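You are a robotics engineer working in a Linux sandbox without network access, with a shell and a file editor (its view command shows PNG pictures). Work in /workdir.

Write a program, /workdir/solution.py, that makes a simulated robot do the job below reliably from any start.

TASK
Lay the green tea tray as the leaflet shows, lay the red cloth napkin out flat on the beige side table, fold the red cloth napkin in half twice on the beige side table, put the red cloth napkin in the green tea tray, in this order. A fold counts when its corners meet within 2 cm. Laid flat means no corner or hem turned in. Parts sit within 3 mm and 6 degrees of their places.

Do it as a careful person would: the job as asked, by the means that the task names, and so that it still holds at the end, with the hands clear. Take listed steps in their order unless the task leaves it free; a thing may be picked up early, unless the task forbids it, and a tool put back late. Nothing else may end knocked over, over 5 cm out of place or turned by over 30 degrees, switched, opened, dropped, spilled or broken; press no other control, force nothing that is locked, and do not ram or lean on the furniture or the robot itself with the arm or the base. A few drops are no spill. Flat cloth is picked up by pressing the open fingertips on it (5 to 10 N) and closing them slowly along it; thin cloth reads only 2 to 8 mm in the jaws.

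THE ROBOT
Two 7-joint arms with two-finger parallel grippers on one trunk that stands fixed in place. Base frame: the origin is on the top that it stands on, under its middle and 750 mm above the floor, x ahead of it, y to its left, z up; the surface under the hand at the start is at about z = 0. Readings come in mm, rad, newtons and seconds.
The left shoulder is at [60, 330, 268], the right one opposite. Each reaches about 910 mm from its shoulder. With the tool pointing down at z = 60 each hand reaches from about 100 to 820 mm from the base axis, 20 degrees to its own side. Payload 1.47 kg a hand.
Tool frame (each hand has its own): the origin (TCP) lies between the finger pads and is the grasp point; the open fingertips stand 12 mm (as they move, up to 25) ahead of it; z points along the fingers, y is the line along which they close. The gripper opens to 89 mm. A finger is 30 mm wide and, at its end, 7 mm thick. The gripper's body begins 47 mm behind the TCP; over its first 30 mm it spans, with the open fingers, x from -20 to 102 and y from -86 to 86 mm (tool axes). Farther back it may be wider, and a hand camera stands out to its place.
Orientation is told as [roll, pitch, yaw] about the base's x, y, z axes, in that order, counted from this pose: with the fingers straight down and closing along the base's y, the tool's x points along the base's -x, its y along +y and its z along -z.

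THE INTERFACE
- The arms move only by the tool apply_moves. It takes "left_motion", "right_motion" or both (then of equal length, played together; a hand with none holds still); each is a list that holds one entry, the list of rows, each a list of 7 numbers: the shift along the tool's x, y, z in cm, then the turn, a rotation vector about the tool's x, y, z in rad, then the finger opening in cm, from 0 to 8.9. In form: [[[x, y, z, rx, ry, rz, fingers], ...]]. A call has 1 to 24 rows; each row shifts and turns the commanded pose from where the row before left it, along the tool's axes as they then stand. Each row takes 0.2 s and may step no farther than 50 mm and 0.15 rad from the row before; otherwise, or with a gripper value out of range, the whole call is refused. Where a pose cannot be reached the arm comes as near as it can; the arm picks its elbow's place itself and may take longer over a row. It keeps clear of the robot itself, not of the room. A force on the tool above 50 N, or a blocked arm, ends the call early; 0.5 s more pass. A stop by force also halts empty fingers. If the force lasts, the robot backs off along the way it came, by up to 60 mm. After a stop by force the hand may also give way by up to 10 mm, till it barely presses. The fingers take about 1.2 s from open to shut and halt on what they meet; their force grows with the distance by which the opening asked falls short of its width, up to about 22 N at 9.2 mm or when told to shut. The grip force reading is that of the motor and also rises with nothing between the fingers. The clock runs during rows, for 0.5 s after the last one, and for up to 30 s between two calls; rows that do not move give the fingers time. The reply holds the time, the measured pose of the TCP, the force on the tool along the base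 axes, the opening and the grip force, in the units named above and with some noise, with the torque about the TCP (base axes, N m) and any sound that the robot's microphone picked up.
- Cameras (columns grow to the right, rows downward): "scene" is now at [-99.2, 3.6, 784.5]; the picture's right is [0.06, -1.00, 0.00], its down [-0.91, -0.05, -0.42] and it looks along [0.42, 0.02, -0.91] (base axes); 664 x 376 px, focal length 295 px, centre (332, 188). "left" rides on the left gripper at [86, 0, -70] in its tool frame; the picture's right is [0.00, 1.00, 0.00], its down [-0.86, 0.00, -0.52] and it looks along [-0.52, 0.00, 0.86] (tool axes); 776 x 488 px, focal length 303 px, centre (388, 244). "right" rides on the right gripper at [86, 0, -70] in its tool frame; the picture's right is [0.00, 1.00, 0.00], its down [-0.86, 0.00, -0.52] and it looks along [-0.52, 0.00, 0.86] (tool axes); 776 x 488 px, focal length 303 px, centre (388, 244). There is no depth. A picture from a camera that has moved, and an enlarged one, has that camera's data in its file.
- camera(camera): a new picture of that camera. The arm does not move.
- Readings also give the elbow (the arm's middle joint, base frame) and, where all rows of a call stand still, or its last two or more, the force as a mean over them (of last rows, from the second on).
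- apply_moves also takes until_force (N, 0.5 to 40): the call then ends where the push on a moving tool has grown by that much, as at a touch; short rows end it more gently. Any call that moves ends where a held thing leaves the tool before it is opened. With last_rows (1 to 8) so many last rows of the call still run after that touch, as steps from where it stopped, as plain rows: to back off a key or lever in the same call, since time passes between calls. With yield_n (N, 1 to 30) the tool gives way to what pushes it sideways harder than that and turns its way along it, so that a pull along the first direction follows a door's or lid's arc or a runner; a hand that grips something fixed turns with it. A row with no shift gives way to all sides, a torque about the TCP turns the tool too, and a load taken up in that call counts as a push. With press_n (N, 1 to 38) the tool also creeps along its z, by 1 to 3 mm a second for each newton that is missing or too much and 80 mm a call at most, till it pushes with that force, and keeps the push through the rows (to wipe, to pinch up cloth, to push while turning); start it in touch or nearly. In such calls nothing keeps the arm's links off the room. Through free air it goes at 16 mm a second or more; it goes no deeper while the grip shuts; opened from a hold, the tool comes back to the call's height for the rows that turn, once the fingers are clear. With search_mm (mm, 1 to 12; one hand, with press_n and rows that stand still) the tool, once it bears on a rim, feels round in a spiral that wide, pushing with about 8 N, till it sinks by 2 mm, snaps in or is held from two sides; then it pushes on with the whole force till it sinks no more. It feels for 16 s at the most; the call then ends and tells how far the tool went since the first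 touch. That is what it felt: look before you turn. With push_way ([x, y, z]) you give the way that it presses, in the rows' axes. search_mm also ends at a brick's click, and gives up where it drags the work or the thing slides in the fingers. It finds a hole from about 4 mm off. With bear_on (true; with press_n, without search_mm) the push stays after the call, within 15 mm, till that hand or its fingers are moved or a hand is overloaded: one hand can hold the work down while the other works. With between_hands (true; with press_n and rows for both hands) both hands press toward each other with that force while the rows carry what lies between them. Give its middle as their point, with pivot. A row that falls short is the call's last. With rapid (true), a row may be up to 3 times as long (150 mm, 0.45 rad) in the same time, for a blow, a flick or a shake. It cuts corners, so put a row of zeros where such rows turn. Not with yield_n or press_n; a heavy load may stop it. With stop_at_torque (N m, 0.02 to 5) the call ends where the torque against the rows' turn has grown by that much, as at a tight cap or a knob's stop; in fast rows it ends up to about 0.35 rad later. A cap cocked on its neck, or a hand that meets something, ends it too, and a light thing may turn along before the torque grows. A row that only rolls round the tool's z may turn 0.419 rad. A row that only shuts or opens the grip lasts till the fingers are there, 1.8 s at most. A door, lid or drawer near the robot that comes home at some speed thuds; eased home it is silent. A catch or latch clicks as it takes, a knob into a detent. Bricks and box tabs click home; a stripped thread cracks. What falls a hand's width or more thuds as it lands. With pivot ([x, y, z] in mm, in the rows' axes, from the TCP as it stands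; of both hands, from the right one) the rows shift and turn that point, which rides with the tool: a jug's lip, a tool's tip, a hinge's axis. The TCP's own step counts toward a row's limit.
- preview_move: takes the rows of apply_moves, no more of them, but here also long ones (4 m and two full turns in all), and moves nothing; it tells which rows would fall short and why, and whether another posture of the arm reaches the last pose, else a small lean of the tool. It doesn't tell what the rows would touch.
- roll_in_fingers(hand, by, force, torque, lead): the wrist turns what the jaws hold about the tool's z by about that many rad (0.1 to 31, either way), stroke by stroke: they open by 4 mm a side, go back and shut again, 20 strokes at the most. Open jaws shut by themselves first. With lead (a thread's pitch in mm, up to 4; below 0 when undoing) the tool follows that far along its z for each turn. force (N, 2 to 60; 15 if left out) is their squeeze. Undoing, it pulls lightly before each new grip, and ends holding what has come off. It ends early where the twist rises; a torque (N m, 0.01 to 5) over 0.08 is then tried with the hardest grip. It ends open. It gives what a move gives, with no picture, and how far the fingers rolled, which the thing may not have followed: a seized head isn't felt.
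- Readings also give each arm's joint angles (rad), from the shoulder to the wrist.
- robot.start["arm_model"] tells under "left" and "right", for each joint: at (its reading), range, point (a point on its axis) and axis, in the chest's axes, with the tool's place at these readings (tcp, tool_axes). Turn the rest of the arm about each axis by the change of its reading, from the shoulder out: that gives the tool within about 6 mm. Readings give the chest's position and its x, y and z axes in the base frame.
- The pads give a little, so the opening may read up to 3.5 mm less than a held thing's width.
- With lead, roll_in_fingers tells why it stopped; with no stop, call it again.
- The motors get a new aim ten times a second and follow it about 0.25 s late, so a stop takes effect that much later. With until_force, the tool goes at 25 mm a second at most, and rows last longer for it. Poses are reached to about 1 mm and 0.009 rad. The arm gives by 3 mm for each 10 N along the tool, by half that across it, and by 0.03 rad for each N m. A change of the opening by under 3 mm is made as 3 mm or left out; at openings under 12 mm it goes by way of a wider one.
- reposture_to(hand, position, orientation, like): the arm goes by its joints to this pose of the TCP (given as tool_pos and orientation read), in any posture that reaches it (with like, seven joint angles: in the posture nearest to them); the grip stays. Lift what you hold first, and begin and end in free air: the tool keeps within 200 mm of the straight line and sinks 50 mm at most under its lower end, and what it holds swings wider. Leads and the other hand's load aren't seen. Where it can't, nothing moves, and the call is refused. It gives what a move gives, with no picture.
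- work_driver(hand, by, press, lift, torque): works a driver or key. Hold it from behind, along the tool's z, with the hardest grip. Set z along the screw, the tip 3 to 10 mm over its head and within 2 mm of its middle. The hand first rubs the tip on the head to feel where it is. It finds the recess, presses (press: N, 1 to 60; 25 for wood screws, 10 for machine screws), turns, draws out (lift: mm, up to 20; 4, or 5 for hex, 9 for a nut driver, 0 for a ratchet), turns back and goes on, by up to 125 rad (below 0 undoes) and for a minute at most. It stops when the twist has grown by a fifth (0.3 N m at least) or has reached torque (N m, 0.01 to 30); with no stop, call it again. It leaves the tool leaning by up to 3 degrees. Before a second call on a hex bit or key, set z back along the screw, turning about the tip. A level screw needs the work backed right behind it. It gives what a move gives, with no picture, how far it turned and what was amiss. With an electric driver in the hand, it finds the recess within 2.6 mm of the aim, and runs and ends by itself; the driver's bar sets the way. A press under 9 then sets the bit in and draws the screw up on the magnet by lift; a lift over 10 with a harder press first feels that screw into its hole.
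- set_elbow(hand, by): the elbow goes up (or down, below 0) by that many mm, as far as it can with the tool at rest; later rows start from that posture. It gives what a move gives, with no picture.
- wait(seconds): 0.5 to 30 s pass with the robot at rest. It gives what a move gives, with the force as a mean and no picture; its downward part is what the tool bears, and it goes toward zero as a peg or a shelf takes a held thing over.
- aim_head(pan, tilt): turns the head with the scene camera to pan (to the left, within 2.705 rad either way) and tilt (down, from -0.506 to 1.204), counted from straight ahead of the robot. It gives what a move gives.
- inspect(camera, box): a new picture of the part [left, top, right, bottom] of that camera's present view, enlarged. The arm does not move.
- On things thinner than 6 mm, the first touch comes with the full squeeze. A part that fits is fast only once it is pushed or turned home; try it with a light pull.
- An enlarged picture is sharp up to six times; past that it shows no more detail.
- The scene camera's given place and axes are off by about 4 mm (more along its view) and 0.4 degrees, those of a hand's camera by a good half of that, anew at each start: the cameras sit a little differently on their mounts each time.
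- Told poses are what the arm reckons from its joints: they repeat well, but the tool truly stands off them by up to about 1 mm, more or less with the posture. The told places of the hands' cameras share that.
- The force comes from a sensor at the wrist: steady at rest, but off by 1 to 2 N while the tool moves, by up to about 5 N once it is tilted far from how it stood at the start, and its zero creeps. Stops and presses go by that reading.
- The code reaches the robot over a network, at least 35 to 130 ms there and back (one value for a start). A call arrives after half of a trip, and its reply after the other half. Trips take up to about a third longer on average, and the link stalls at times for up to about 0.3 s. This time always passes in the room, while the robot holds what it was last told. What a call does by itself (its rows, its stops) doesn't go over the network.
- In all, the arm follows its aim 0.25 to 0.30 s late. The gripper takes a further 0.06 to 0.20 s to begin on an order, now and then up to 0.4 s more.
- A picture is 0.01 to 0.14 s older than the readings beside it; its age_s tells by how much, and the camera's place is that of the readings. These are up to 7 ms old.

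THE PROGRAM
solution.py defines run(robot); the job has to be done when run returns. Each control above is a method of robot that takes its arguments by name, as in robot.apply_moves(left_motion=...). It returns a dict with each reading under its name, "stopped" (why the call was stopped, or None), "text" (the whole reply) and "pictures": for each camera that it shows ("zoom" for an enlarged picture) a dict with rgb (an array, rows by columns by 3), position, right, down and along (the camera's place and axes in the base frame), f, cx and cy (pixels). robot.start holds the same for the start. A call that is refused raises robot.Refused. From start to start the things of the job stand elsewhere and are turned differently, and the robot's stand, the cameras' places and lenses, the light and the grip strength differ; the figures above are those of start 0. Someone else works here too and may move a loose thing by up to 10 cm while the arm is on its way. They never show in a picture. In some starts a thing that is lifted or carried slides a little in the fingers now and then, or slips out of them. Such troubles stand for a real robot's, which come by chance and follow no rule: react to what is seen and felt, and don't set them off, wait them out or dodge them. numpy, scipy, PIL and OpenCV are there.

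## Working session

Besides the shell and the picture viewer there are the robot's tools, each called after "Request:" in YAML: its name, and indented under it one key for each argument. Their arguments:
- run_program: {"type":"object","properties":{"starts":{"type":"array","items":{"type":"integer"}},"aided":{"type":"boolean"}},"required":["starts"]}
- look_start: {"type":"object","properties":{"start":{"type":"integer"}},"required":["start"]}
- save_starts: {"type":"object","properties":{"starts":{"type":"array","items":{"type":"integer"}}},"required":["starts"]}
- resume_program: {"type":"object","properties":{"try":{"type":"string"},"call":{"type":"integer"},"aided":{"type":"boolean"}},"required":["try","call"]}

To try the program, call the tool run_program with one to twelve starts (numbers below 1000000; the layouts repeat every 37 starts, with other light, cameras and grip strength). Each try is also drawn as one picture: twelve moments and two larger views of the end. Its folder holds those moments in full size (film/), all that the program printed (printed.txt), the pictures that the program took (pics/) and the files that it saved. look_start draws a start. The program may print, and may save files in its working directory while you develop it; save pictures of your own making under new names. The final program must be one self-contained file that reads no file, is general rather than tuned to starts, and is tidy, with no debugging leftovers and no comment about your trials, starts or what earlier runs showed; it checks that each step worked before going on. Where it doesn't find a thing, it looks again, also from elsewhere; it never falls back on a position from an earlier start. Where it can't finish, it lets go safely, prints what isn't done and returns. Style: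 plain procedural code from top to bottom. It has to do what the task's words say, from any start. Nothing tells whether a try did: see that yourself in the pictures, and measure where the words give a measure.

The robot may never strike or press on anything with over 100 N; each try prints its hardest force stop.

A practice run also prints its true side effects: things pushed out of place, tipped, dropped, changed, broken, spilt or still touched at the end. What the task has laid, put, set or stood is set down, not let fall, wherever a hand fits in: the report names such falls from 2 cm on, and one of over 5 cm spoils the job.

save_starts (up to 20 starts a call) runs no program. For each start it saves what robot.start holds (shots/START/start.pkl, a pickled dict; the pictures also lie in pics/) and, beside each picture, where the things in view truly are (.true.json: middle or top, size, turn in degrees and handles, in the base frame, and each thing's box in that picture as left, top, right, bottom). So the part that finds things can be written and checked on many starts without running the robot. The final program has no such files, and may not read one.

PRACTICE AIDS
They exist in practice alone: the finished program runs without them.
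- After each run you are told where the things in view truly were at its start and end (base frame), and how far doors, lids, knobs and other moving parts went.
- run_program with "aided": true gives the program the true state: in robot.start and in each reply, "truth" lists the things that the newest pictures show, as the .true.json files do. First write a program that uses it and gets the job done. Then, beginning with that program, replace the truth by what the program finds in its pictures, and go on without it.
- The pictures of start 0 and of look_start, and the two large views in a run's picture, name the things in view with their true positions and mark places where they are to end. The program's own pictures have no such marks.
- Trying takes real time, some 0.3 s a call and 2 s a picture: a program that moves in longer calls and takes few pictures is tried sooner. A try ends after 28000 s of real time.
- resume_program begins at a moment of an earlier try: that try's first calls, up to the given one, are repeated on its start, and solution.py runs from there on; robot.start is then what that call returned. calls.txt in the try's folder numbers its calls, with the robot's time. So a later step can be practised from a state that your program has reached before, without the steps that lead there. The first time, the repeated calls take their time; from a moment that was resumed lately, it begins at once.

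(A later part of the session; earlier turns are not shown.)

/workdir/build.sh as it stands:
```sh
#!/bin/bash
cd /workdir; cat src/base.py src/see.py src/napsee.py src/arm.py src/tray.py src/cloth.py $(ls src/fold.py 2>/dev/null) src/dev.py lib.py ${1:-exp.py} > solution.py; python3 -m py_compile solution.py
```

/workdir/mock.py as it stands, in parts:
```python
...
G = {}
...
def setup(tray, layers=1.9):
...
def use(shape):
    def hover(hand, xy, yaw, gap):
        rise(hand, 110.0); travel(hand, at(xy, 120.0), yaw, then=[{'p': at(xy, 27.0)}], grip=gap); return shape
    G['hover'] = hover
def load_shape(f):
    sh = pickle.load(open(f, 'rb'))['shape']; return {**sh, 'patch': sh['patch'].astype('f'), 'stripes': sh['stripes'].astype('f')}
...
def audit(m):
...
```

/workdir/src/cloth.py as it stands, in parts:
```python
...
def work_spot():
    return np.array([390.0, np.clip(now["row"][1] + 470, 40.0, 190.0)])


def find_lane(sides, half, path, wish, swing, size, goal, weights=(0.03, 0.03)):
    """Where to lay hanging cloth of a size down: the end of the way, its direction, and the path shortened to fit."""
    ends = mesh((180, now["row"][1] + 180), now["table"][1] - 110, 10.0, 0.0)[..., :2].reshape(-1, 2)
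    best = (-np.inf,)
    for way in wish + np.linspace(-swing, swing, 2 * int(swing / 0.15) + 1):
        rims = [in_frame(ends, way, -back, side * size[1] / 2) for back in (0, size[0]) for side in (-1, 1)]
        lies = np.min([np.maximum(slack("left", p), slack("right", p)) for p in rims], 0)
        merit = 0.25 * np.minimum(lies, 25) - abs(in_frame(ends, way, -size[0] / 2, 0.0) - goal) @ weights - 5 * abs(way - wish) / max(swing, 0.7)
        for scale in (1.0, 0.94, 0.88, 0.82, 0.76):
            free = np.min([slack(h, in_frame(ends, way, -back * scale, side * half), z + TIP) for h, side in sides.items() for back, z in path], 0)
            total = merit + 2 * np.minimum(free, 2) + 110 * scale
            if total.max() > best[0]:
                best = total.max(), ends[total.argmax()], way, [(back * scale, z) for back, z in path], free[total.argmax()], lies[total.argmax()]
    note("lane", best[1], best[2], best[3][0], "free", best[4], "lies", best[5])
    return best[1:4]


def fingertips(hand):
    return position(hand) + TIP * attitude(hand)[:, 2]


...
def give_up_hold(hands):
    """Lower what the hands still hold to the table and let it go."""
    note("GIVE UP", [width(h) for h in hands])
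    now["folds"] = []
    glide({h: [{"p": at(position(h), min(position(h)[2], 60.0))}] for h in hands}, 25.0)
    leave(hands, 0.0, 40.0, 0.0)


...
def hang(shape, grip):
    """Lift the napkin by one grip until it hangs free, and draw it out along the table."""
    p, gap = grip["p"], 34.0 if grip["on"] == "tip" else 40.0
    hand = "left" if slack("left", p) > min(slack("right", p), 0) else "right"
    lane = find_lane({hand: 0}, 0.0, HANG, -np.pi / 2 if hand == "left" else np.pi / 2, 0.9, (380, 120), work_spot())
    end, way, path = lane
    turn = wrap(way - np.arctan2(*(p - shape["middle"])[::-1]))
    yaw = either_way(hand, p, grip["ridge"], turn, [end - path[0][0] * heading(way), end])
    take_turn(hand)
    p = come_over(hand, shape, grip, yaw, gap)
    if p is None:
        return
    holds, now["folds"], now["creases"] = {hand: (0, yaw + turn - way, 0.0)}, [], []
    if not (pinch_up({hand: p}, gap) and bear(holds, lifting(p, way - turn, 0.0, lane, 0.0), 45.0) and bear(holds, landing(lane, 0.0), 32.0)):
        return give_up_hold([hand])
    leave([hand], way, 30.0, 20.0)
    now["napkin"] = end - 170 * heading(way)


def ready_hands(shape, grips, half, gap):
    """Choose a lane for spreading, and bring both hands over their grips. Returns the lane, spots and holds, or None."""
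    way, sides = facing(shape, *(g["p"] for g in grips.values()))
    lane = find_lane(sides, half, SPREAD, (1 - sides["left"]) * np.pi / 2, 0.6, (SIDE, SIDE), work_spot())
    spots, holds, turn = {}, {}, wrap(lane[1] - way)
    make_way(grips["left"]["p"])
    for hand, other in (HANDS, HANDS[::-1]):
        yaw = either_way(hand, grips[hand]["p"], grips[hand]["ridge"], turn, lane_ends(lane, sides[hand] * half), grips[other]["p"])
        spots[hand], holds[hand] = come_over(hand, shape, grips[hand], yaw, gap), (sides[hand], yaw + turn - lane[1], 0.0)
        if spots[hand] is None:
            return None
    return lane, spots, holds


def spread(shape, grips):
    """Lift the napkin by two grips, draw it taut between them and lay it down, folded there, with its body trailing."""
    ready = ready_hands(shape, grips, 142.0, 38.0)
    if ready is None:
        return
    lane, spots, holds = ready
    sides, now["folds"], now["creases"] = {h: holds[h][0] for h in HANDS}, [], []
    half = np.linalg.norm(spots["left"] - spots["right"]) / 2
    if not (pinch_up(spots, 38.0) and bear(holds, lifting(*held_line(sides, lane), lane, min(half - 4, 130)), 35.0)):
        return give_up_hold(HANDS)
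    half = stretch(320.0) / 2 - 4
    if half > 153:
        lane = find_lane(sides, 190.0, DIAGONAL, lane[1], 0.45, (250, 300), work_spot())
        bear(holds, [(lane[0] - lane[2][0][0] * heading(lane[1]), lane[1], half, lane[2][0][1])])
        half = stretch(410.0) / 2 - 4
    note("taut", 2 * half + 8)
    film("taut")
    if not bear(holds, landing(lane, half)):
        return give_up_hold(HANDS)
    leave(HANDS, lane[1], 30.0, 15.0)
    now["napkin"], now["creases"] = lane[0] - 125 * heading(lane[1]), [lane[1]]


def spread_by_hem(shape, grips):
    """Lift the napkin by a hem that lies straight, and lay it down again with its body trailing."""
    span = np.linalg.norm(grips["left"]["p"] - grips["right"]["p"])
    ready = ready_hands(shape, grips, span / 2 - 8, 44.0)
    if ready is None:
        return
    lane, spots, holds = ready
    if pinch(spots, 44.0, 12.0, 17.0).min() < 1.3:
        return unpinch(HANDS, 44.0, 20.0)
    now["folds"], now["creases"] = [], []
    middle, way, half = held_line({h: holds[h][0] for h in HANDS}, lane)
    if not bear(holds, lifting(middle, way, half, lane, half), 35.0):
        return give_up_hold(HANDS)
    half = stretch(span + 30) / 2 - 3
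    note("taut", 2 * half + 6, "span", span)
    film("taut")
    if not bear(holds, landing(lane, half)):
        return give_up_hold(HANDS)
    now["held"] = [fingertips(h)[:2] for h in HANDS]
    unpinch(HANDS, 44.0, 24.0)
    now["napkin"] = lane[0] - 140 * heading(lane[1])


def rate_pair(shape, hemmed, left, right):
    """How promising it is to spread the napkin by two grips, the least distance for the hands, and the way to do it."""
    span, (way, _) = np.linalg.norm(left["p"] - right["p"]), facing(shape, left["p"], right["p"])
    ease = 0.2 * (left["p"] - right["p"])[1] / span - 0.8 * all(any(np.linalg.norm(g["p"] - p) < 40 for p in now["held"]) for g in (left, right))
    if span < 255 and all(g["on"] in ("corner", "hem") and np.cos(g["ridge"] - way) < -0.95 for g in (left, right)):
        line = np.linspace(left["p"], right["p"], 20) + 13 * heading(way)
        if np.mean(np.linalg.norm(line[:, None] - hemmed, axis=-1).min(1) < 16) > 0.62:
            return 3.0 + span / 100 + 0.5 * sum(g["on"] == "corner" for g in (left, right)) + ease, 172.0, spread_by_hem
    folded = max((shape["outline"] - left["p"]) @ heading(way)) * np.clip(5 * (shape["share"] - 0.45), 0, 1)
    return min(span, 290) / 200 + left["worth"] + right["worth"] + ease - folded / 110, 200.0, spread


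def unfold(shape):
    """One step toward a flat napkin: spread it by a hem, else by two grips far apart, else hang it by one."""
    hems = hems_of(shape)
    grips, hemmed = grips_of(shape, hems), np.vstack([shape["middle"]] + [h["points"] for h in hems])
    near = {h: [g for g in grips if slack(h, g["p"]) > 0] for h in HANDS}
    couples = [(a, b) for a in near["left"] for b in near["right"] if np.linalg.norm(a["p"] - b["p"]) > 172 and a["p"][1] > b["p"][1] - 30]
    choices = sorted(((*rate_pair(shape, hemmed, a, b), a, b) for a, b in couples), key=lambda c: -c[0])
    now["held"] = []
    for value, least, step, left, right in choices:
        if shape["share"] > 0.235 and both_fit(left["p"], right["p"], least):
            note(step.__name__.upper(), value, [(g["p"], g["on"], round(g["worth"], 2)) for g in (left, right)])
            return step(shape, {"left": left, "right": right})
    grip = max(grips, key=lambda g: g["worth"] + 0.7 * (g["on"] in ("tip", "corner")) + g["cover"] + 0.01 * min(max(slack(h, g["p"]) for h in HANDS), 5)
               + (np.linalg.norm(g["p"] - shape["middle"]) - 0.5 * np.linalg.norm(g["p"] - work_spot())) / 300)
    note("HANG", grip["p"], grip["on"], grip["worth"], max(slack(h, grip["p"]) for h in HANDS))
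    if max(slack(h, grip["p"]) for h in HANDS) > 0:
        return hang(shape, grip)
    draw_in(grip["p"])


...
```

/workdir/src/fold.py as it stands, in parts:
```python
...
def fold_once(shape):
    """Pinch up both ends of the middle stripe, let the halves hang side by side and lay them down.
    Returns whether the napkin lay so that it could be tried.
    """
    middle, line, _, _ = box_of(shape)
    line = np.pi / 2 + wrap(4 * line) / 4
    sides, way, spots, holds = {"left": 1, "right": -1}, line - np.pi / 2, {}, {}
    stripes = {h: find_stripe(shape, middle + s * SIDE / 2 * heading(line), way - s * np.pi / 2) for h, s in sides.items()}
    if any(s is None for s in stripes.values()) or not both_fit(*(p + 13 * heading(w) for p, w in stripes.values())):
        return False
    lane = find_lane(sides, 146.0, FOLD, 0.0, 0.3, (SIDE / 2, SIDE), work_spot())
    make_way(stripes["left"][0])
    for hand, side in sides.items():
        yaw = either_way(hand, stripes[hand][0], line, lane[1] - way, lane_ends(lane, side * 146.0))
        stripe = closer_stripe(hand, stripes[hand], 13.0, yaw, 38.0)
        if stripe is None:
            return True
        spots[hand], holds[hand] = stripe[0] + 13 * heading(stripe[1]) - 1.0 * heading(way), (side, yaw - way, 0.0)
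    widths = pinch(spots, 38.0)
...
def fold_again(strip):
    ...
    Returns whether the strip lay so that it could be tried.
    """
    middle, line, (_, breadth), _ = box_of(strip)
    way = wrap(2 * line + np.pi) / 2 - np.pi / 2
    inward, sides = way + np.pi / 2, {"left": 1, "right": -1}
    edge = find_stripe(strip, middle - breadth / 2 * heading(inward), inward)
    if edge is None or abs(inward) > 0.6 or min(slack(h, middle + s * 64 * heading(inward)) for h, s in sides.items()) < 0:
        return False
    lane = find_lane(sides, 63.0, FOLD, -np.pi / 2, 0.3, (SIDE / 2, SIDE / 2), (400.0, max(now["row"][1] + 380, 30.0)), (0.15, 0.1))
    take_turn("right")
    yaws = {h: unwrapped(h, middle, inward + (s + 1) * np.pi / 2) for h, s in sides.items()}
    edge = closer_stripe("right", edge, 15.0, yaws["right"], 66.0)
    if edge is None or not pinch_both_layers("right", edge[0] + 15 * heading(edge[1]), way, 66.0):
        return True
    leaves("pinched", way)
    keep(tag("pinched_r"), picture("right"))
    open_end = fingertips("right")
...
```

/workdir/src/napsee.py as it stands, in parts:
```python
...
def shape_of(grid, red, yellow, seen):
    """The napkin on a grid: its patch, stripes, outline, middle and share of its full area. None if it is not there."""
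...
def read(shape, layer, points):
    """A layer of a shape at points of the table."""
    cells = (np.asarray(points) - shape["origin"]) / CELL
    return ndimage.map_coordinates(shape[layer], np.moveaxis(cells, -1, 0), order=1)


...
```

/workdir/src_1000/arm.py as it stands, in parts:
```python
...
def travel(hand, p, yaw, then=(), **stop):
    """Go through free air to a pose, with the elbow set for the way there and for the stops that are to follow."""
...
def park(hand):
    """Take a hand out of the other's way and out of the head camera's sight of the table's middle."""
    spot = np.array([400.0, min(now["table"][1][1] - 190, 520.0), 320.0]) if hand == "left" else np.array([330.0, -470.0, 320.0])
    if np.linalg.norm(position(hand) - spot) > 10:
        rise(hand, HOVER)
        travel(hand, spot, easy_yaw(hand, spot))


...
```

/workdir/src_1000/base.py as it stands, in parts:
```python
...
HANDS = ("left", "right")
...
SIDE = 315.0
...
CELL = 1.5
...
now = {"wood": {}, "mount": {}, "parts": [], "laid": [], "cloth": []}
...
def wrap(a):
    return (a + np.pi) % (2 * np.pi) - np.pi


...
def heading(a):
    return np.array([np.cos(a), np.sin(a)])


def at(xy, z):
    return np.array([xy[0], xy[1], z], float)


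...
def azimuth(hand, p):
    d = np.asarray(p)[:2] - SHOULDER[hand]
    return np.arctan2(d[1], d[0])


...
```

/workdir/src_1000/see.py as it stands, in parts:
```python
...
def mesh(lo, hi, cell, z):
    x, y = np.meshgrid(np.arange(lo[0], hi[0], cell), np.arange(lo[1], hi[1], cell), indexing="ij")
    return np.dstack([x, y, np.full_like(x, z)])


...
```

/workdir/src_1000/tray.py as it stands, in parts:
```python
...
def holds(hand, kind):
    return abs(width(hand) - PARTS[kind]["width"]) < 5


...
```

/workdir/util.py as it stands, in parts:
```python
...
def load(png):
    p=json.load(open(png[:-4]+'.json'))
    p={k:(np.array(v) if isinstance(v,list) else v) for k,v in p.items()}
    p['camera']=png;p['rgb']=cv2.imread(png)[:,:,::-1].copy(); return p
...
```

View /workdir/v/a.png

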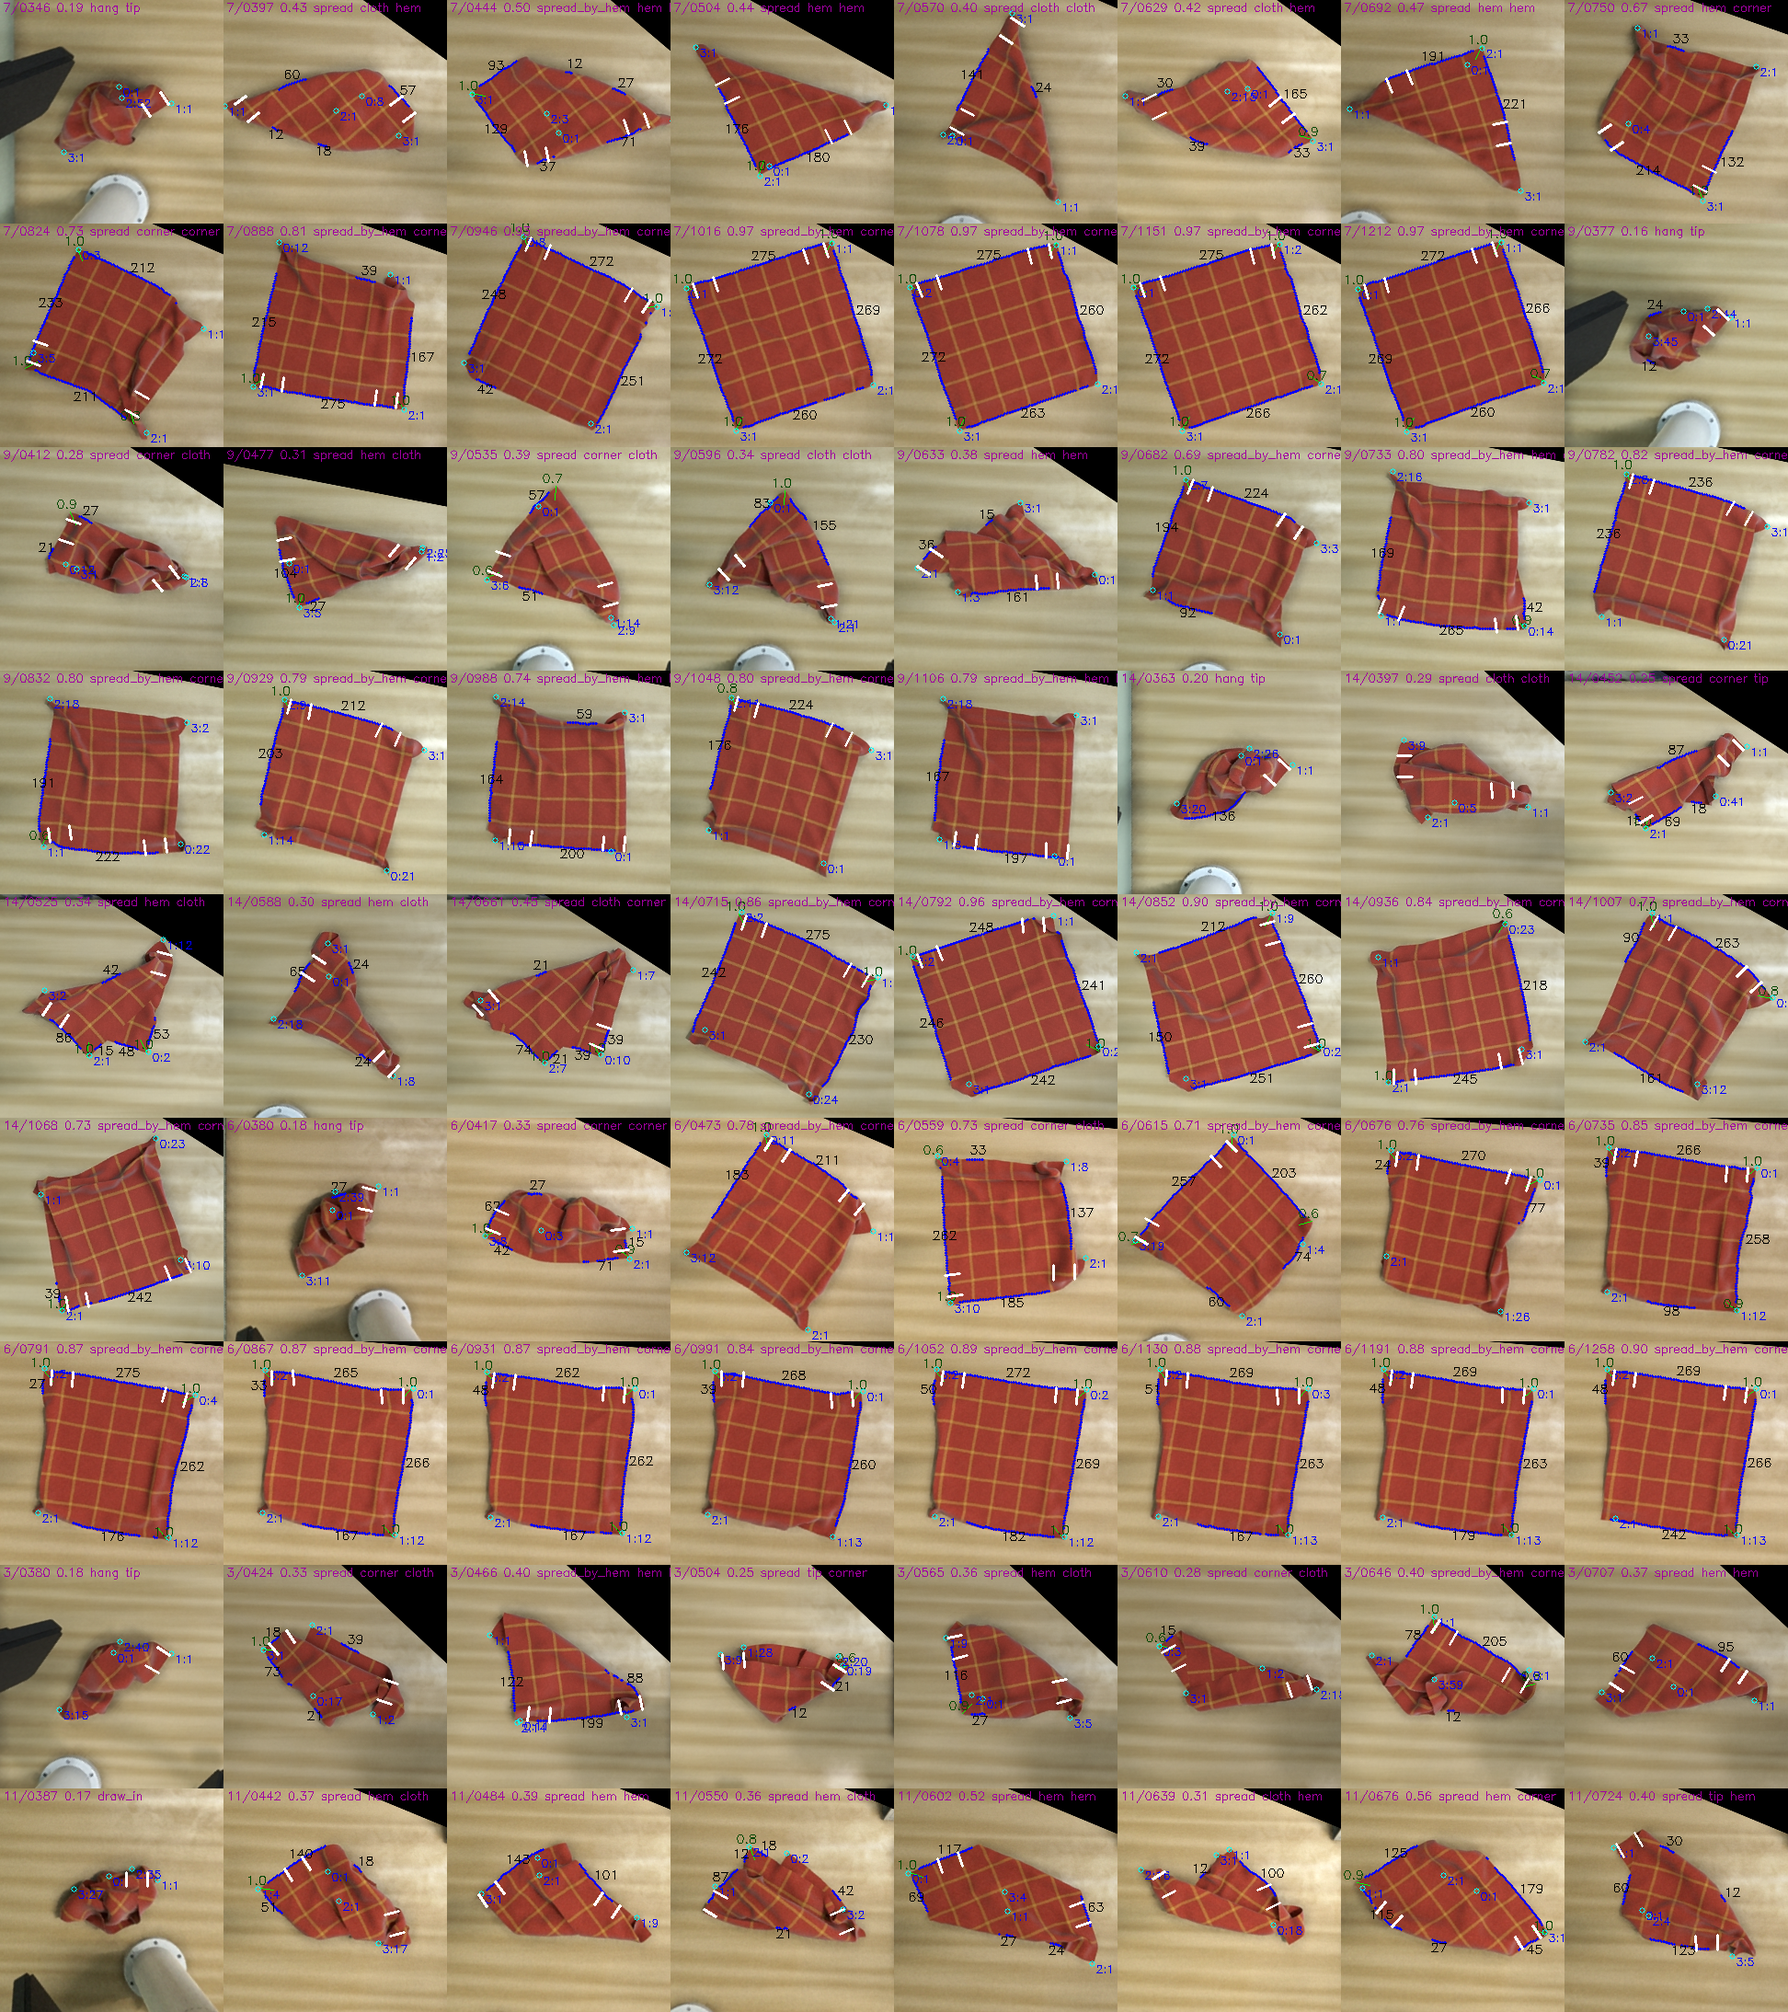

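```bash
cd /workdir; python3 - <<'E'
s=open('src/cloth.py').read()
s=s.replace('''def find_lane(sides, half, path, wish, swing, size, goal, weights=(0.03, 0.03)):''','''def find_lane(sides, half, path, wish, turns, size, goal, weights=(0.03, 0.03)):''')
s=s.replace('''    for way in wish + np.linspace(-swing, swing, 2 * int(swing / 0.15) + 1):''','''    for way in wish + np.unique([turns, np.negative(turns)]):''')
s=s.replace(''' - 5 * abs(way - wish) / max(swing, 0.7)''',''' - 7 * abs(way - wish)''')
s=s.replace('''np.pi / 2, 0.9, (380, 120), work_spot())''','''np.pi / 2, np.arange(0, 1.0, 0.15), (380, 120), work_spot())''')
s=s.replace('''def ready_hands(shape, grips, half, gap):''','''def ready_hands(shape, grips, half, gap, turns=(0, 0.15, 0.3, 0.45)):''')
s=s.replace('''np.pi / 2, 0.6, (SIDE, SIDE), work_spot())''','''np.pi / 2, turns, (SIDE, SIDE), work_spot())''')
s=s.replace('''lane[1], 0.45, (250, 300)''','''lane[1], (0, 0.15, 0.3, 0.45), (250, 300)''')
s=s.replace('''    """Lift the napkin by a hem that lies straight, and lay it down again with its body trailing."""
    span = np.linalg.norm(grips["left"]["p"] - grips["right"]["p"])
    ready = ready_hands(shape, grips, span / 2 - 8, 44.0)
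''','''    """Lift the napkin by a hem that lies straight, and lay it down again with its body trailing.

    From the second time on it is laid aslant, so that the hems at its sides can be taken next.
    """
    span = np.linalg.norm(grips["left"]["p"] - grips["right"]["p"])
    ready = ready_hands(shape, grips, span / 2 - 8, 44.0, (0.66, 0.78) if now["held"] else (0, 0.15, 0.3, 0.45))
''')
s=s.replace('''    now["held"] = [fingertips(h)[:2] for h in HANDS]
''','''    now["held"] = [w + lane[1] - way for w in now["held"]] + [lane[1]]
''')
s=s.replace('''- 0.8 * all(any(np.linalg.norm(g["p"] - p) < 40 for p in now["held"]) for g in (left, right))''','''- 0.7 * sum(np.cos(w - way) > 0.8 for w in now["held"][-4:])''')
s=s.replace('''    now["held"] = []
    for value''','''    for value''')
s=s.replace('''    holds, now["folds"], now["creases"] = {hand: (0, yaw + turn - way, 0.0)}, [], []
''','''    holds = {hand: (0, yaw + turn - way, 0.0)}
    now.update(folds=[], creases=[], held=[])
''')
s=s.replace('''    sides, now["folds"], now["creases"] = {h: holds[h][0] for h in HANDS}, [], []
''','''    sides = {h: holds[h][0] for h in HANDS}
    now.update(folds=[], creases=[], held=[])
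''')
s=s.replace('''    now["folds"], now["creases"] = [], []
''','''    now.update(folds=[], creases=[])
''')
s=s.replace('''    now["folds"] = []
    glide''','''    now.update(folds=[], creases=[], held=[])
    glide''')
open('src/cloth.py','w').write(s)
s=open('src/fold.py').read()
s=s.replace('FOLD, 0.0, 0.3,','FOLD, 0.0, (0, 0.15, 0.3),').replace('FOLD, -np.pi / 2, 0.3,','FOLD, -np.pi / 2, (0, 0.15, 0.3),')
open('src/fold.py','w').write(s)
E
./build.sh whole.py; cat > t23.py <<'E'
exec(open('/workdir/mock.py').read())
def flat(mid,way):
    grid=mesh(mid-260,mid+260,CELL,2.0); d=grid[...,:2]-mid; u,v=d@heading(way),d@heading(way+np.pi/2)
    red=((abs(u)<156)&(abs(v)<156))*1.0; st=sum((abs(w-k)<2.5)*1.0 for w in (u,v) for k in np.arange(-110,111,55))
    return shape_of(grid,red,np.clip(st,0,1)*red,np.ones(red.shape,bool))
lanes=[]
fl=G['find_lane']
def f2(*a,**k):
    r=fl(*a,**k); lanes.append(r); return r
G['find_lane']=f2
for tray in ((322,-434),(372,-434),(322,-184),(372,-184),(322,-284),(372,-334)):
    m=setup(tray); now.update(creases=[],held=[]); mid,way=work_spot(),0.1; ident=0
    for k in range(6):
        sh=flat(mid,way); use(sh); m.log.clear(); before=list(now['held'])
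        park('right'); travel('left',at(mid,400.),azimuth('left',mid)+np.pi); m.log.clear()
        unfold(sh); l=lanes[-1]
        mid,way=l[0]-144*heading(l[1]),l[1]
        import copy; 
        print(tray,'lane',l[0],round(l[1],2),round(l[2][0][0]),'held',[int(round(wrap(w-way)/1.57)) for w in now['held']],audit(m),end='')
        sh=flat(mid,way); use(sh); keepf=dict(now); m.log.clear(); park('right'); travel('left',at(mid,400.),azimuth('left',mid)+np.pi); m.log.clear()
        ok=fold_once(sh); print(' | fold',ok,audit(m) if ok else ''); now['folds']=[]
f='/workdir/runs/067_start7/0346_view.pkl'; sh=load_shape(f); m=setup((322,-434)); now.update(creases=[],held=[]); use(sh); G['note']=print; unfold(sh); print(audit(m))
E
python3 t23.py; grep calibrated runs/067_start7/log.txt
```

```text
(322, -434) lane [210.   6.] 3.44 326 held [0] arms 70 wall 34 joint 0.12 t 38 | fold True arms 55 wall 31 joint 0.25 t 77
(322, -434) lane [480. -74.] -0.78 326 held [-2, 0] arms 69 wall 15 joint 0.52 t 119 | fold True arms 93 wall 27 joint 0.36 t 156
(322, -434) lane [480. -74.] -0.78 326 held [1, -1, 0] arms 28 wall 32 joint 0.49 t 202 | fold True arms 93 wall 15 joint 0.36 t 238
(322, -434) lane [250. 146.] 2.36 326 held [-1, 1, -2, 0] arms 70 wall 51 joint 0.26 t 281 | fold True arms 93 wall 28 joint 0.36 t 319
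(322, -434) lane [480. -74.] -0.78 326 held [1, -1, 0, -2, 0] arms 72 wall 31 joint 0.51 t 361 | fold True arms 93 wall 16 joint 0.36 t 396
(322, -434) lane [480. -74.] -0.78 326 held [0, -2, -1, 1, -1, 0] arms 28 wall 30 joint 0.49 t 442 | fold True arms 93 wall 26 joint 0.36 t 479
(372, -434) lane [200.  -4.] 3.44 370 held [0] arms 70 wall 9 joint 0.14 t 39 | fold True arms 55 wall 22 joint 0.24 t 78
(372, -434) lane [510. -74.] -0.78 370 held [-2, 0] arms 56 wall 26 joint 0.63 t 119 | fold True arms 93 wall 33 joint 0.36 t 154
(372, -434) lane [510. -74.] -0.78 370 held [1, -1, 0] arms 69 wall 26 joint 0.59 t 204 | fold True arms 93 wall 17 joint 0.36 t 240
(372, -434) lane [270. 206.] 2.36 370 held [-1, 1, -2, 0] arms 69 wall 39 joint 0.27 t 282 | fold True arms 93 wall 33 joint 0.36 t 321
(372, -434) lane [510. -74.] -0.78 370 held [1, -1, 0, -2, 0] arms 62 wall 30 joint 0.58 t 367 | fold True arms 93 wall 25 joint 0.36 t 401
(372, -434) lane [510. -74.] -0.78 370 held [0, -2, -1, 1, -1, 0] arms 67 wall 24 joint 0.60 t 447 | fold True arms 93 wall 28 joint 0.36 t 482
(322, -184) lane [220. 296.] 2.69 281 held [] arms 58 wall 231 joint 0.07 t 35 | fold True arms 69 wall 228 joint 0.41 t 72
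(322, -184) lane [210. 286.] 2.69 281 held [0] arms 43 wall 227 joint -0.04 t 117 | fold True arms 72 wall 223 joint 0.39 t 157
(322, -184) lane [260. 296.] 2.48 281 held [-1, 0] arms 65 wall 160 joint 0.03 t 204 | fold True arms 72 wall 224 joint 0.40 t 247
(322, -184) lane [290. 426.] 2.36 281 held [2, -1, 0] arms -20 wall 193 joint 0.09 t 294 | fold False 
(322, -184) lane [220. 296.] 2.69 281 held [] arms 60 wall 281 joint 0.05 t 344 | fold True arms 69 wall 212 joint 0.40 t 380
(322, -184) lane [210. 286.] 2.69 281 held [0] arms 43 wall 185 joint -0.02 t 427 | fold True arms 72 wall 226 joint 0.40 t 467
(372, -184) lane [210. 296.] 2.84 303 held [] arms 72 wall 231 joint -0.01 t 35 | fold True arms 97 wall 224 joint 0.34 t 71
(372, -184) lane [510. 326.] 0.0 303 held [0] arms 71 wall 225 joint 0.50 t 113 | fold True arms 96 wall 253 joint 0.33 t 151
(372, -184) lane [320. 346.] 2.36 303 held [1, 0] arms 37 wall 191 joint 0.10 t 198 | fold True arms 93 wall 259 joint 0.34 t 237
(372, -184) lane [520. 136.] -0.66 303 held [-1, -2, 0] arms 57 wall 240 joint 0.67 t 279 | fold True arms 96 wall 251 joint 0.34 t 315
(372, -184) lane [520. 136.] -0.66 303 held [-1, 2, 0, 0] arms 64 wall 225 joint 0.67 t 358 | fold True arms 96 wall 241 joint 0.35 t 393
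(372, -184) lane [320. 346.] 2.36 303 held [0, -1, 1, 1, 0] arms 38 wall 217 joint 0.04 t 438 | fold True arms 93 wall 263 joint 0.33 t 477
(322, -284) lane [540. 266.] -0.15 326 held [0] arms 44 wall 149 joint 0.54 t 37 | fold True arms 86 wall 136 joint 0.31 t 75
(322, -284) lane [250. 256.] 2.36 326 held [2, 0] arms 54 wall 180 joint 0.05 t 120 | fold True arms 86 wall 151 joint 0.32 t 157
(322, -284) lane [480.  46.] -0.78 326 held [-1, 1, 0] arms 37 wall 101 joint 0.34 t 204 | fold True arms 84 wall 135 joint 0.32 t 242
(322, -284) lane [480.  46.] -0.78 326 held [-1, 1, 0, 0] arms 72 wall 68 joint 0.60 t 284 | fold True arms 86 wall 98 joint 0.34 t 320
(322, -284) lane [480.  46.] -0.78 326 held [2, 0, -1, -1, 0] arms -8 wall 108 joint 0.42 t 370 | fold True arms 84 wall 141 joint 0.32 t 409
(322, -284) lane [480.  46.] -0.78 326 held [1, -1, -2, -2, -1, 0] arms 28 wall 57 joint 0.42 t 456 | fold True arms 84 wall 83 joint 0.33 t 494
(372, -334) lane [550. 206.] 0.45 370 held [0] arms 42 wall 93 joint 0.48 t 38 | fold True arms 53 wall 127 joint 0.31 t 77
(372, -334) lane [270. 246.] 2.36 370 held [-2, 0] arms 68 wall 46 joint 0.07 t 121 | fold True arms 93 wall 104 joint 0.32 t 158
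(372, -334) lane [510.  16.] -0.78 370 held [-1, 1, 0] arms 69 wall 65 joint 0.40 t 202 | fold True arms 93 wall 75 joint 0.32 t 238
(372, -334) lane [270. 246.] 2.36 370 held [1, -1, -2, 0] arms 65 wall 78 joint 0.26 t 281 | fold True arms 93 wall 101 joint 0.31 t 316
(372, -334) lane [510.  16.] -0.78 370 held [-1, 1, 0, -2, 0] arms 56 wall 82 joint 0.59 t 359 | fold True arms 93 wall 94 joint 0.32 t 394
(372, -334) lane [270. 246.] 2.36 370 held [0, -2, 1, -1, 1, 0] arms 66 wall 116 joint 0.25 t 438 | fold True arms 93 wall 100 joint 0.32 t 476
HANG [264.03556428 255.64463638] tip -0.06034395 31.961763644404062
lane [320. 226.] 1.5707963267948966 (470.0, 440) free 10.0 lies 29.5
closer right [0. 0.] 0.0
pinch {'right': (1.9, 22.0, 34.0)}
elbow right 7.48409898682414 18.506789387186114 [273.36295434 172.3704861  222.3335297 ] [ 0.29050953  0.44398687  1.05177323  1.723785   -0.41098669  1.21072355
  0.36026675] [ 0.49046459  0.34057787  0.78400782  1.73307137 -0.25987587  1.17027059
  0.25958024]
arms -4 wall 90 joint 0.29 t 33
17 calibrated [-0.5   0.09  3.31  0.    0.    0.  ] [ 479.96 -383.44   -0.  ] 0.12
```

```bash
cd /workdir; python3 - <<'E'
import json,glob,collections
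rows=[]
for d in sorted(glob.glob('shots/*'),key=lambda s:int(s.split('/')[1])):
    things={}
    for f in glob.glob(d+'/pics/*.true.json')+glob.glob(d+'/*.true.json'):
        j=json.load(open(f))
        for t in (j if isinstance(j,list) else j.get('things',j)):
            things[t['name']]=t
    tr=[t for n,t in things.items() if 'tray' in n]; lf=[t for n,t in things.items() if 'leaf' in n]
    rows.append((d,tr[0]['centre'][:2] if tr else None,{k:v for k,v in lf[0].items() if k not in('box','name')} if lf else None))
for r in rows[:40]: print(*r)
print(things.keys())
E
```

```text
Traceback (most recent call last):
  File "<stdin>", line 10, in <module>
KeyError: 'centre'
```

```bash
cd /workdir; python3 - <<'E'
import json,glob,collections
rows=[]
for d in sorted(glob.glob('shots/*'),key=lambda s:int(s.split('/')[1])):
    things={}
    for f in glob.glob(d+'/pics/*.true.json')+glob.glob(d+'/*.true.json'):
        j=json.load(open(f))
        for t in (j if isinstance(j,list) else j.get('things',j)):
            things[t['name']]=t
    tr=[t for n,t in things.items() if n.endswith('tray') and 'centre' in t]; lf=[t for n,t in things.items() if 'leaf' in n]
    rows.append((d,tr[0]['centre'][:2] if tr else None,{k:v for k,v in lf[0].items() if k not in('box','name')} if lf else None))
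for r in rows[:40]: print(*r)
print(things.keys())
E
```

```text
shots/0 None None
shots/1 [372.0, -434.0] None
shots/2 [372.0, -434.0] None
shots/3 None None
shots/4 [372.0, -284.0] {'centre': [641.0, -339.0, 133.0], 'size': [420.0, 193.0, 265.0], 'yaw': -90.0, 'tilt': 0, 'foot_top_z': [0.0, 265.0]}
shots/5 [322.0, -234.0] None
shots/6 [372.0, -284.0] {'centre': [652.0, -344.0, 133.0], 'size': [420.0, 193.0, 265.0], 'yaw': -90.0, 'tilt': 0, 'foot_top_z': [0.0, 265.0]}
shots/7 [372.0, -384.0] None
shots/8 [372.0, -184.0] {'centre': [641.0, -239.0, 133.0], 'size': [420.0, 193.0, 265.0], 'yaw': -90.0, 'tilt': 0, 'foot_top_z': [0.0, 265.0]}
shots/9 None None
shots/10 [372.0, -434.0] {'centre': [647.0, -461.0, 133.0], 'size': [420.0, 193.0, 265.0], 'yaw': -89.0, 'tilt': 0, 'foot_top_z': [0.0, 265.0]}
shots/11 None None
shots/12 [372.0, -334.0] None
shots/13 [372.0, -184.0] {'centre': [650.0, -206.0, 133.0], 'size': [420.0, 193.0, 265.0], 'yaw': -90.0, 'tilt': 0, 'foot_top_z': [0.0, 265.0]}
shots/14 None None
shots/15 None None
shots/16 [372.0, -434.0] {'centre': [648.0, -469.0, 133.0], 'size': [420.0, 193.0, 265.0], 'yaw': -89.0, 'tilt': 0, 'foot_top_z': [0.0, 265.0]}
shots/17 [322.0, -184.0] {'centre': [591.0, -239.0, 133.0], 'size': [420.0, 193.0, 265.0], 'yaw': -90.0, 'tilt': 0, 'foot_top_z': [0.0, 265.0]}
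shots/18 [372.0, -434.0] {'centre': [641.0, -489.0, 133.0], 'size': [420.0, 193.0, 265.0], 'yaw': -90.0, 'tilt': 0, 'foot_top_z': [0.0, 265.0]}
shots/19 None None
shots/20 [372.0, -234.0] {'centre': [644.0, -273.0, 133.0], 'size': [420.0, 193.0, 265.0], 'yaw': -89.0, 'tilt': 0, 'foot_top_z': [0.0, 265.0]}
shots/21 None None
shots/22 None None
shots/23 [322.0, -184.0] {'centre': [591.0, -239.0, 133.0], 'size': [420.0, 193.0, 265.0], 'yaw': -90.0, 'tilt': 0, 'foot_top_z': [0.0, 265.0]}
shots/24 None None
shots/25 [372.0, -284.0] None
shots/26 [372.0, -434.0] None
shots/27 [372.0, -234.0] None
shots/28 [322.0, -384.0] None
shots/29 [372.0, -434.0] {'centre': [646.0, -370.0, 133.0], 'size': [420.0, 193.0, 265.0], 'yaw': -90.0, 'tilt': 0, 'foot_top_z': [0.0, 265.0]}
shots/30 [372.0, -434.0] None
shots/31 [322.0, -234.0] {'centre': [593.0, -287.0, 133.0], 'size': [420.0, 193.0, 265.0], 'yaw': -90.0, 'tilt': 0, 'foot_top_z': [0.0, 265.0]}
shots/32 [372.0, -434.0] None
shots/33 None None
shots/34 [322.0, -234.0] {'centre': [598.0, -292.0, 133.0], 'size': [420.0, 193.0, 265.0], 'yaw': -90.0, 'tilt': 0, 'foot_top_z': [0.0, 265.0]}
shots/35 None None
shots/36 [322.0, -384.0] {'centre': [602.0, -365.0, 133.0], 'size': [420.0, 193.0, 265.0], 'yaw': -90.0, 'tilt': 0, 'foot_top_z': [0.0, 265.0]}
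dict_keys(['wooden cup holder', 'white tea beaker', 'brass sugar pot', 'sugar pot lid', 'red cloth napkin', 'beige side table', 'tea tray', 'tea tray leaflet', 'green tea tray'])
```

```bash
cd /workdir; sed -n 1,222p src/see.py
```

```text
# ---------------------------------------------------------------- pictures

def tones(pic):
    """Brightness, redness and yellowness as logarithms, so that shade changes only the first."""
    if "tones" not in pic:
        r, g, b = np.moveaxis(np.log(cv2.GaussianBlur(pic["rgb"].astype(np.float32), (0, 0), 0.7) + 6.0), -1, 0)
        pic["tones"] = np.dstack([(r + g + b) / 3, r - g, g - b])
    return pic["tones"]


def sample(pic, points, image=None):
    """The picture's values at points in space, and whether each of them is in view."""
    image = tones(pic) if image is None else image
    uv = project(pic, points).astype(np.float32) - 0.5
    seen = (uv[..., 0] > 0) & (uv[..., 1] > 0) & (uv[..., 0] < image.shape[1] - 1) & (uv[..., 1] < image.shape[0] - 1)
    flat = uv if uv.ndim == 3 else uv.reshape(1, -1, 2)
    values = cv2.remap(image, flat[..., 0], flat[..., 1], cv2.INTER_LINEAR, borderMode=cv2.BORDER_REPLICATE)
    return values.reshape(uv.shape[:-1] + image.shape[2:]), seen


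def mesh(lo, hi, cell, z):
    x, y = np.meshgrid(np.arange(lo[0], hi[0], cell), np.arange(lo[1], hi[1], cell), indexing="ij")
    return np.dstack([x, y, np.full_like(x, z)])


def hoops(centre, radii, count=48, axes=np.eye(3)):
    """Points on circles round a centre, as an array of radii by angles by 3."""
    a = np.arange(count) * 2 * np.pi / count
    out = np.outer(np.cos(a), axes[:, 0]) + np.outer(np.sin(a), axes[:, 1])
    return np.asarray(centre, float) + np.asarray(radii, float)[:, None, None] * out


def roundness(pic, grid, cell, radius):
    """For each cell of a level grid, how well the picture's edges form a circle round it."""
    values, seen = sample(pic, grid)
    values = cv2.GaussianBlur(values * np.float32([1, 2.5, 1.5]), (0, 0), 0.7)
    slope = (cv2.Sobel(values, -1, 0, 1) + 1j * cv2.Sobel(values, -1, 1, 0)) / (8 * cell)
    field = (slope ** 2).sum(-1) / ((abs(slope) ** 2).sum(-1) + 0.02 ** 2) * seen
    n = int(radius / cell) + 3
    offset = (np.arange(-n, n + 1)[:, None] + 1j * np.arange(-n, n + 1)) * cell
    weight = np.exp(-0.5 * ((abs(offset) - radius) / cell) ** 2)
    kernel = weight / weight.sum() * np.exp(2j * np.angle(offset))
    return sum(cv2.filter2D(part(field).astype(np.float32), -1, part(kernel), borderType=cv2.BORDER_CONSTANT) for part in (np.real, np.imag))


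def peaks(score, floor, reach):
    top = (score == ndimage.maximum_filter(score, reach)) & (score > floor)
    return sorted(map(tuple, np.argwhere(top)), key=lambda i: -score[i])


def wood_tone(pic):
    """Redness and yellowness of the table in this camera; all other colours are judged against it."""
    values, seen = sample(pic, mesh((100, -250), (650, 480), 8.0, 0.0))
    known = now["wood"].get(pic["camera"])
    centre, spread = (np.array([0.08, 0.28]), np.array([0.17, 0.18])) if known is None else (known, np.array([0.05, 0.07]))
    for _ in range(4):
        near = seen & (abs(values[..., 1:] - centre) < spread).all(-1) & (values[..., 0] > 4.2) & (values[..., 0] < 5.45)
        if near.sum() < 400:
            break
        centre, spread = np.median(values[near][:, 1:], 0), np.array([0.06, 0.08])
        now["wood"][pic["camera"]] = centre
    return centre


def tints(pic):
    """Brightness, and redness and yellowness beyond those of the table."""
    if "tints" not in pic:
        pic["tints"] = (tones(pic) - [0.0, *wood_tone(pic)]).astype(np.float32)
    return pic["tints"]


def rim_profiles(pic, centre, axes, rims):
    """Along short spokes across a thing's rims: the points, and how clear an edge lies at each (0 to 1)."""
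    if "soft" not in pic:
        pic["soft"] = cv2.GaussianBlur(pic["rgb"].astype(np.float32), (0, 0), 0.7)
    points = np.hstack([hoops(centre + axes[:, 2] * height, radius + SPOKE, 72, axes) for radius, height in rims])
    values, seen = sample(pic, points, pic["soft"])
    slope = ndimage.gaussian_filter1d(np.linalg.norm(np.gradient(values, SPOKE, axis=0), axis=-1), 1.5, axis=0)
    crest = (slope == ndimage.maximum_filter1d(slope, 7, axis=0)) & seen.all(0)
    crest[[0, -1]] = False
    return points, crest * slope ** 2 / (slope ** 2 + 10.0 ** 2 + 0.1 * slope.max(0) ** 2)


def rim_edges(pic, centre, axes, rims, window):
    """Pixels of the edges close to a thing's rims, each with its rim's radius and height."""
    points, clear = rim_profiles(pic, centre, axes, rims)
    merit = clear * np.exp(-0.5 * (SPOKE / window) ** 2)[:, None]
    best, spoke = merit.argmax(0), np.arange(merit.shape[1])
    return np.hstack([project(pic, points[best, spoke]), np.repeat(rims, 72, axis=0)])[merit[best, spoke] > 0.1]


def rim_misfit(pic, edges, centre, axes):
    d = rays(pic, edges[:, :2]) @ axes
    origin = (pic["position"] - centre) @ axes
    hit = origin[:2] + d[:, :2] * ((edges[:, 3] - origin[2]) / d[:, 2])[:, None]
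    return np.linalg.norm(hit, axis=1) - edges[:, 2]


def fit_rims(pic, rims, centre, axes=np.eye(3)):
    """The foot of a round thing that is within 4 mm of centre, and the share of its rims that was seen."""
    _, clear = rim_profiles(pic, centre, axes, rims)
    clear = ndimage.gaussian_filter1d(clear, 3.0, axis=0)
    shifts = mesh((-4, -4), (4.1, 4.1), 0.25, 0.0).reshape(-1, 3)
    along = shifts @ np.tile(hoops(np.zeros(3), [1.0], 72)[0], (len(rims), 1)).T
    index = np.rint(np.interp(along, SPOKE, np.arange(len(SPOKE)))).astype(int)
    centre = centre + axes @ shifts[clear[index, np.arange(clear.shape[1])].sum(1).argmax()]
    edges = rim_edges(pic, centre, axes, rims, 0.6)
    if len(edges) < 15:
        return centre, 0.0
    fit = least_squares(lambda q: rim_misfit(pic, edges, centre + axes[:, :2] @ q, axes), np.zeros(2), loss="cauchy", f_scale=0.3)
    return centre + axes[:, :2] @ fit.x, (abs(fit.fun) < 0.45).sum() / clear.shape[1]


def looks_like(pic, kind, foot):
    """Whether the colours on a round shape are those of this kind of part."""
    top = foot + [0, 0, PARTS[kind]["rims"][0][1]]
    (_, red, yellow), (_, rim_red, rim_yellow) = (np.median(sample(pic, hoops(top, radii), tints(pic))[0].reshape(-1, 3), 0) for radii in ([5, 9, 13], [25, 26]))
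    if kind == "holder":
        return 0.11 < red < 0.35 and -0.03 < yellow < 0.3 and 0.1 < rim_red < 0.3
    if kind == "lid":
        return yellow > 0.38 and red < 0.3
    if kind == "pot":
        wall_yellow = np.percentile(sample(pic, hoops(top, [23]), tints(pic))[0][..., 2], 75)
        return red < 0.0 and yellow < 0.0 and (rim_yellow > 0.03 or wall_yellow > 0.25)
    return red < -0.02 and yellow < -0.04 and -0.22 < rim_red < -0.02 and rim_yellow < -0.05


def find_parts(pic, kinds, lo, hi, z=0.0):
    """The upright parts whose feet are at height z within an area, best first."""
    found = []
    for kind in kinds:
        rims = PARTS[kind]["rims"]
        grid = mesh(np.asarray(lo) - 36, np.asarray(hi) + 36, 1.5, z + rims[0][1])
        score = np.mean([roundness(pic, grid, 1.5, r) for r, _ in rims], 0)
        found += [(score[c], kind, grid[c]) for c in peaks(score, 0.5, 21)[:12] if looks_like(pic, kind, at(grid[c], z))]
    parts, sights = [], []
    for score, kind, top in sorted(found, key=lambda f: -f[0]):
        if all(np.linalg.norm(on_plane(pic, pixel, top[2]) - top) > 25 for pixel in sights):
            sights.append(project(pic, top))
            parts.append({"kind": kind, "foot": fit_rims(pic, PARTS[kind]["rims"], at(top, z))[0], "score": score})
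    return parts


def find_near(pic, kind, foot, span):
    """The foot of an upright part that is known to stand within a span of a point, or None."""
    rims = PARTS[kind]["rims"]
    grid = mesh(foot[:2] - span - 36, foot[:2] + span + 36, 1.5, foot[2] + rims[0][1])
    score = np.mean([roundness(pic, grid, 1.5, r) for r, _ in rims], 0)
    best = peaks(score * (np.linalg.norm(grid[..., :2] - foot[:2], axis=-1) < span), 0.6, 21)
    return fit_rims(pic, rims, at(grid[best[0]], foot[2]))[0] if best else None


def disc(radius):
    n = int(radius)
    return (np.hypot(*np.mgrid[-n:n + 1, -n:n + 1]) <= radius + 0.3).astype(np.uint8)


def blobs(mask):
    """The connected patches of a mask, largest first."""
    labels, count = ndimage.label(mask)
    sizes = np.bincount(labels.ravel(), minlength=count + 1)[1:]
    return [labels == i + 1 for i in np.argsort(-sizes)[:6]]


def table_and_tray(pic):
    """From a wide view: the table's least and greatest x and y, and about where the tray is (None if unseen)."""
    grid = mesh((-200, -900), (1000, 950), 5.0, 0.0)
    values, seen = sample(pic, grid, tints(pic))
    red, yellow = values[..., 1], values[..., 2]
    wood = seen & (abs(red) < 0.06) & (yellow > -0.085) & (yellow < 0.2)
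    top = blobs(cv2.morphologyEx(wood.astype(np.uint8), cv2.MORPH_OPEN, disc(3)))
    if not top:
        return None, None
    lo, hi = np.percentile(grid[top[0]][:, :2], [0.2, 99.8], axis=0)
    green = seen & (red < -0.2) & (yellow > -0.55) & (yellow < 0.0) & (grid[..., 0] < hi[0] - 40) & (grid[..., 1] < hi[1] - 40)
    trays = [b for b in blobs(cv2.morphologyEx(green.astype(np.uint8), cv2.MORPH_OPEN, disc(10))) if 800 < b.sum() < 5000]
    return (lo, hi), (np.percentile(grid[trays[0]][:, :2], [1, 99], axis=0).mean(0) if trays else None)


def ring_feet(row):
    """The three rings' middles, right to left, for a row given as x, y and the way that the tray's far end points."""
    return [at(row[:2] + k * RING_PITCH * heading(row[2] + np.pi / 2), TRAY_FLOOR) for k in (-1, 0, 1)]


def find_rings(pic, near):
    """The row of three gold rings within 250 mm of a point, or None."""
    grid = mesh(near - 250, near + 250, 1.5, TRAY_FLOOR)
    score = roundness(pic, grid, 1.5, 35.6)
    spots = [fit_rims(pic, RING, grid[c])[0][:2] for c in peaks(score, 0.42, 21)[:10]]
    for middle in spots:
        for left in spots:
            if abs(np.linalg.norm(left - middle) - RING_PITCH) < 6 and left[1] > middle[1]:
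                if any(np.linalg.norm(2 * middle - left - right) < 8 for right in spots):
                    return np.array([*middle, np.arctan2(*(left - middle)[::-1]) - np.pi / 2])
    return None


def remounted(pic, mount):
    """The picture with its camera shifted and turned, in its own axes, by a small correction."""
    axes = np.column_stack([pic["right"], pic["down"], pic["along"]])
    right, down, along = (axes @ rot(mount[3:])).T
    return {**pic, "position": pic["position"] + axes @ mount[:3], "right": right, "down": down, "along": along}


def calibrate(views, rows):
    """The camera's correction and the row of rings that make several views of the rings agree, and the misfit."""
    def misfit(q, edges):
        feet = ring_feet(q[6:])
        errors = [rim_misfit(remounted(pic, q[:6]), e, feet[k], np.eye(3)) for pic, k, e in edges]
        return np.concatenate(errors + [q[:6] / [5, 5, 5, 0.008, 0.008, 0.008]])

    q = np.r_[np.zeros(6), np.mean(rows, 0)]
    for _ in range(3):
        edges = []
        for pic, row in zip(views, rows):
            seen = remounted(pic, q[:6])
            edges += [(pic, k, rim_edges(seen, fit_rims(seen, RING, foot)[0], np.eye(3), RING, 0.6)) for k, foot in enumerate(ring_feet(row))]
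        q = least_squares(misfit, q, args=(edges,), loss="soft_l1", f_scale=0.3, x_scale=[1, 1, 1, 0.005, 0.005, 0.005, 1, 1, 0.01]).x
        rows = [q[6:]] * len(views)
    return q[:6], q[6:], np.median(abs(misfit(q, edges)))
```

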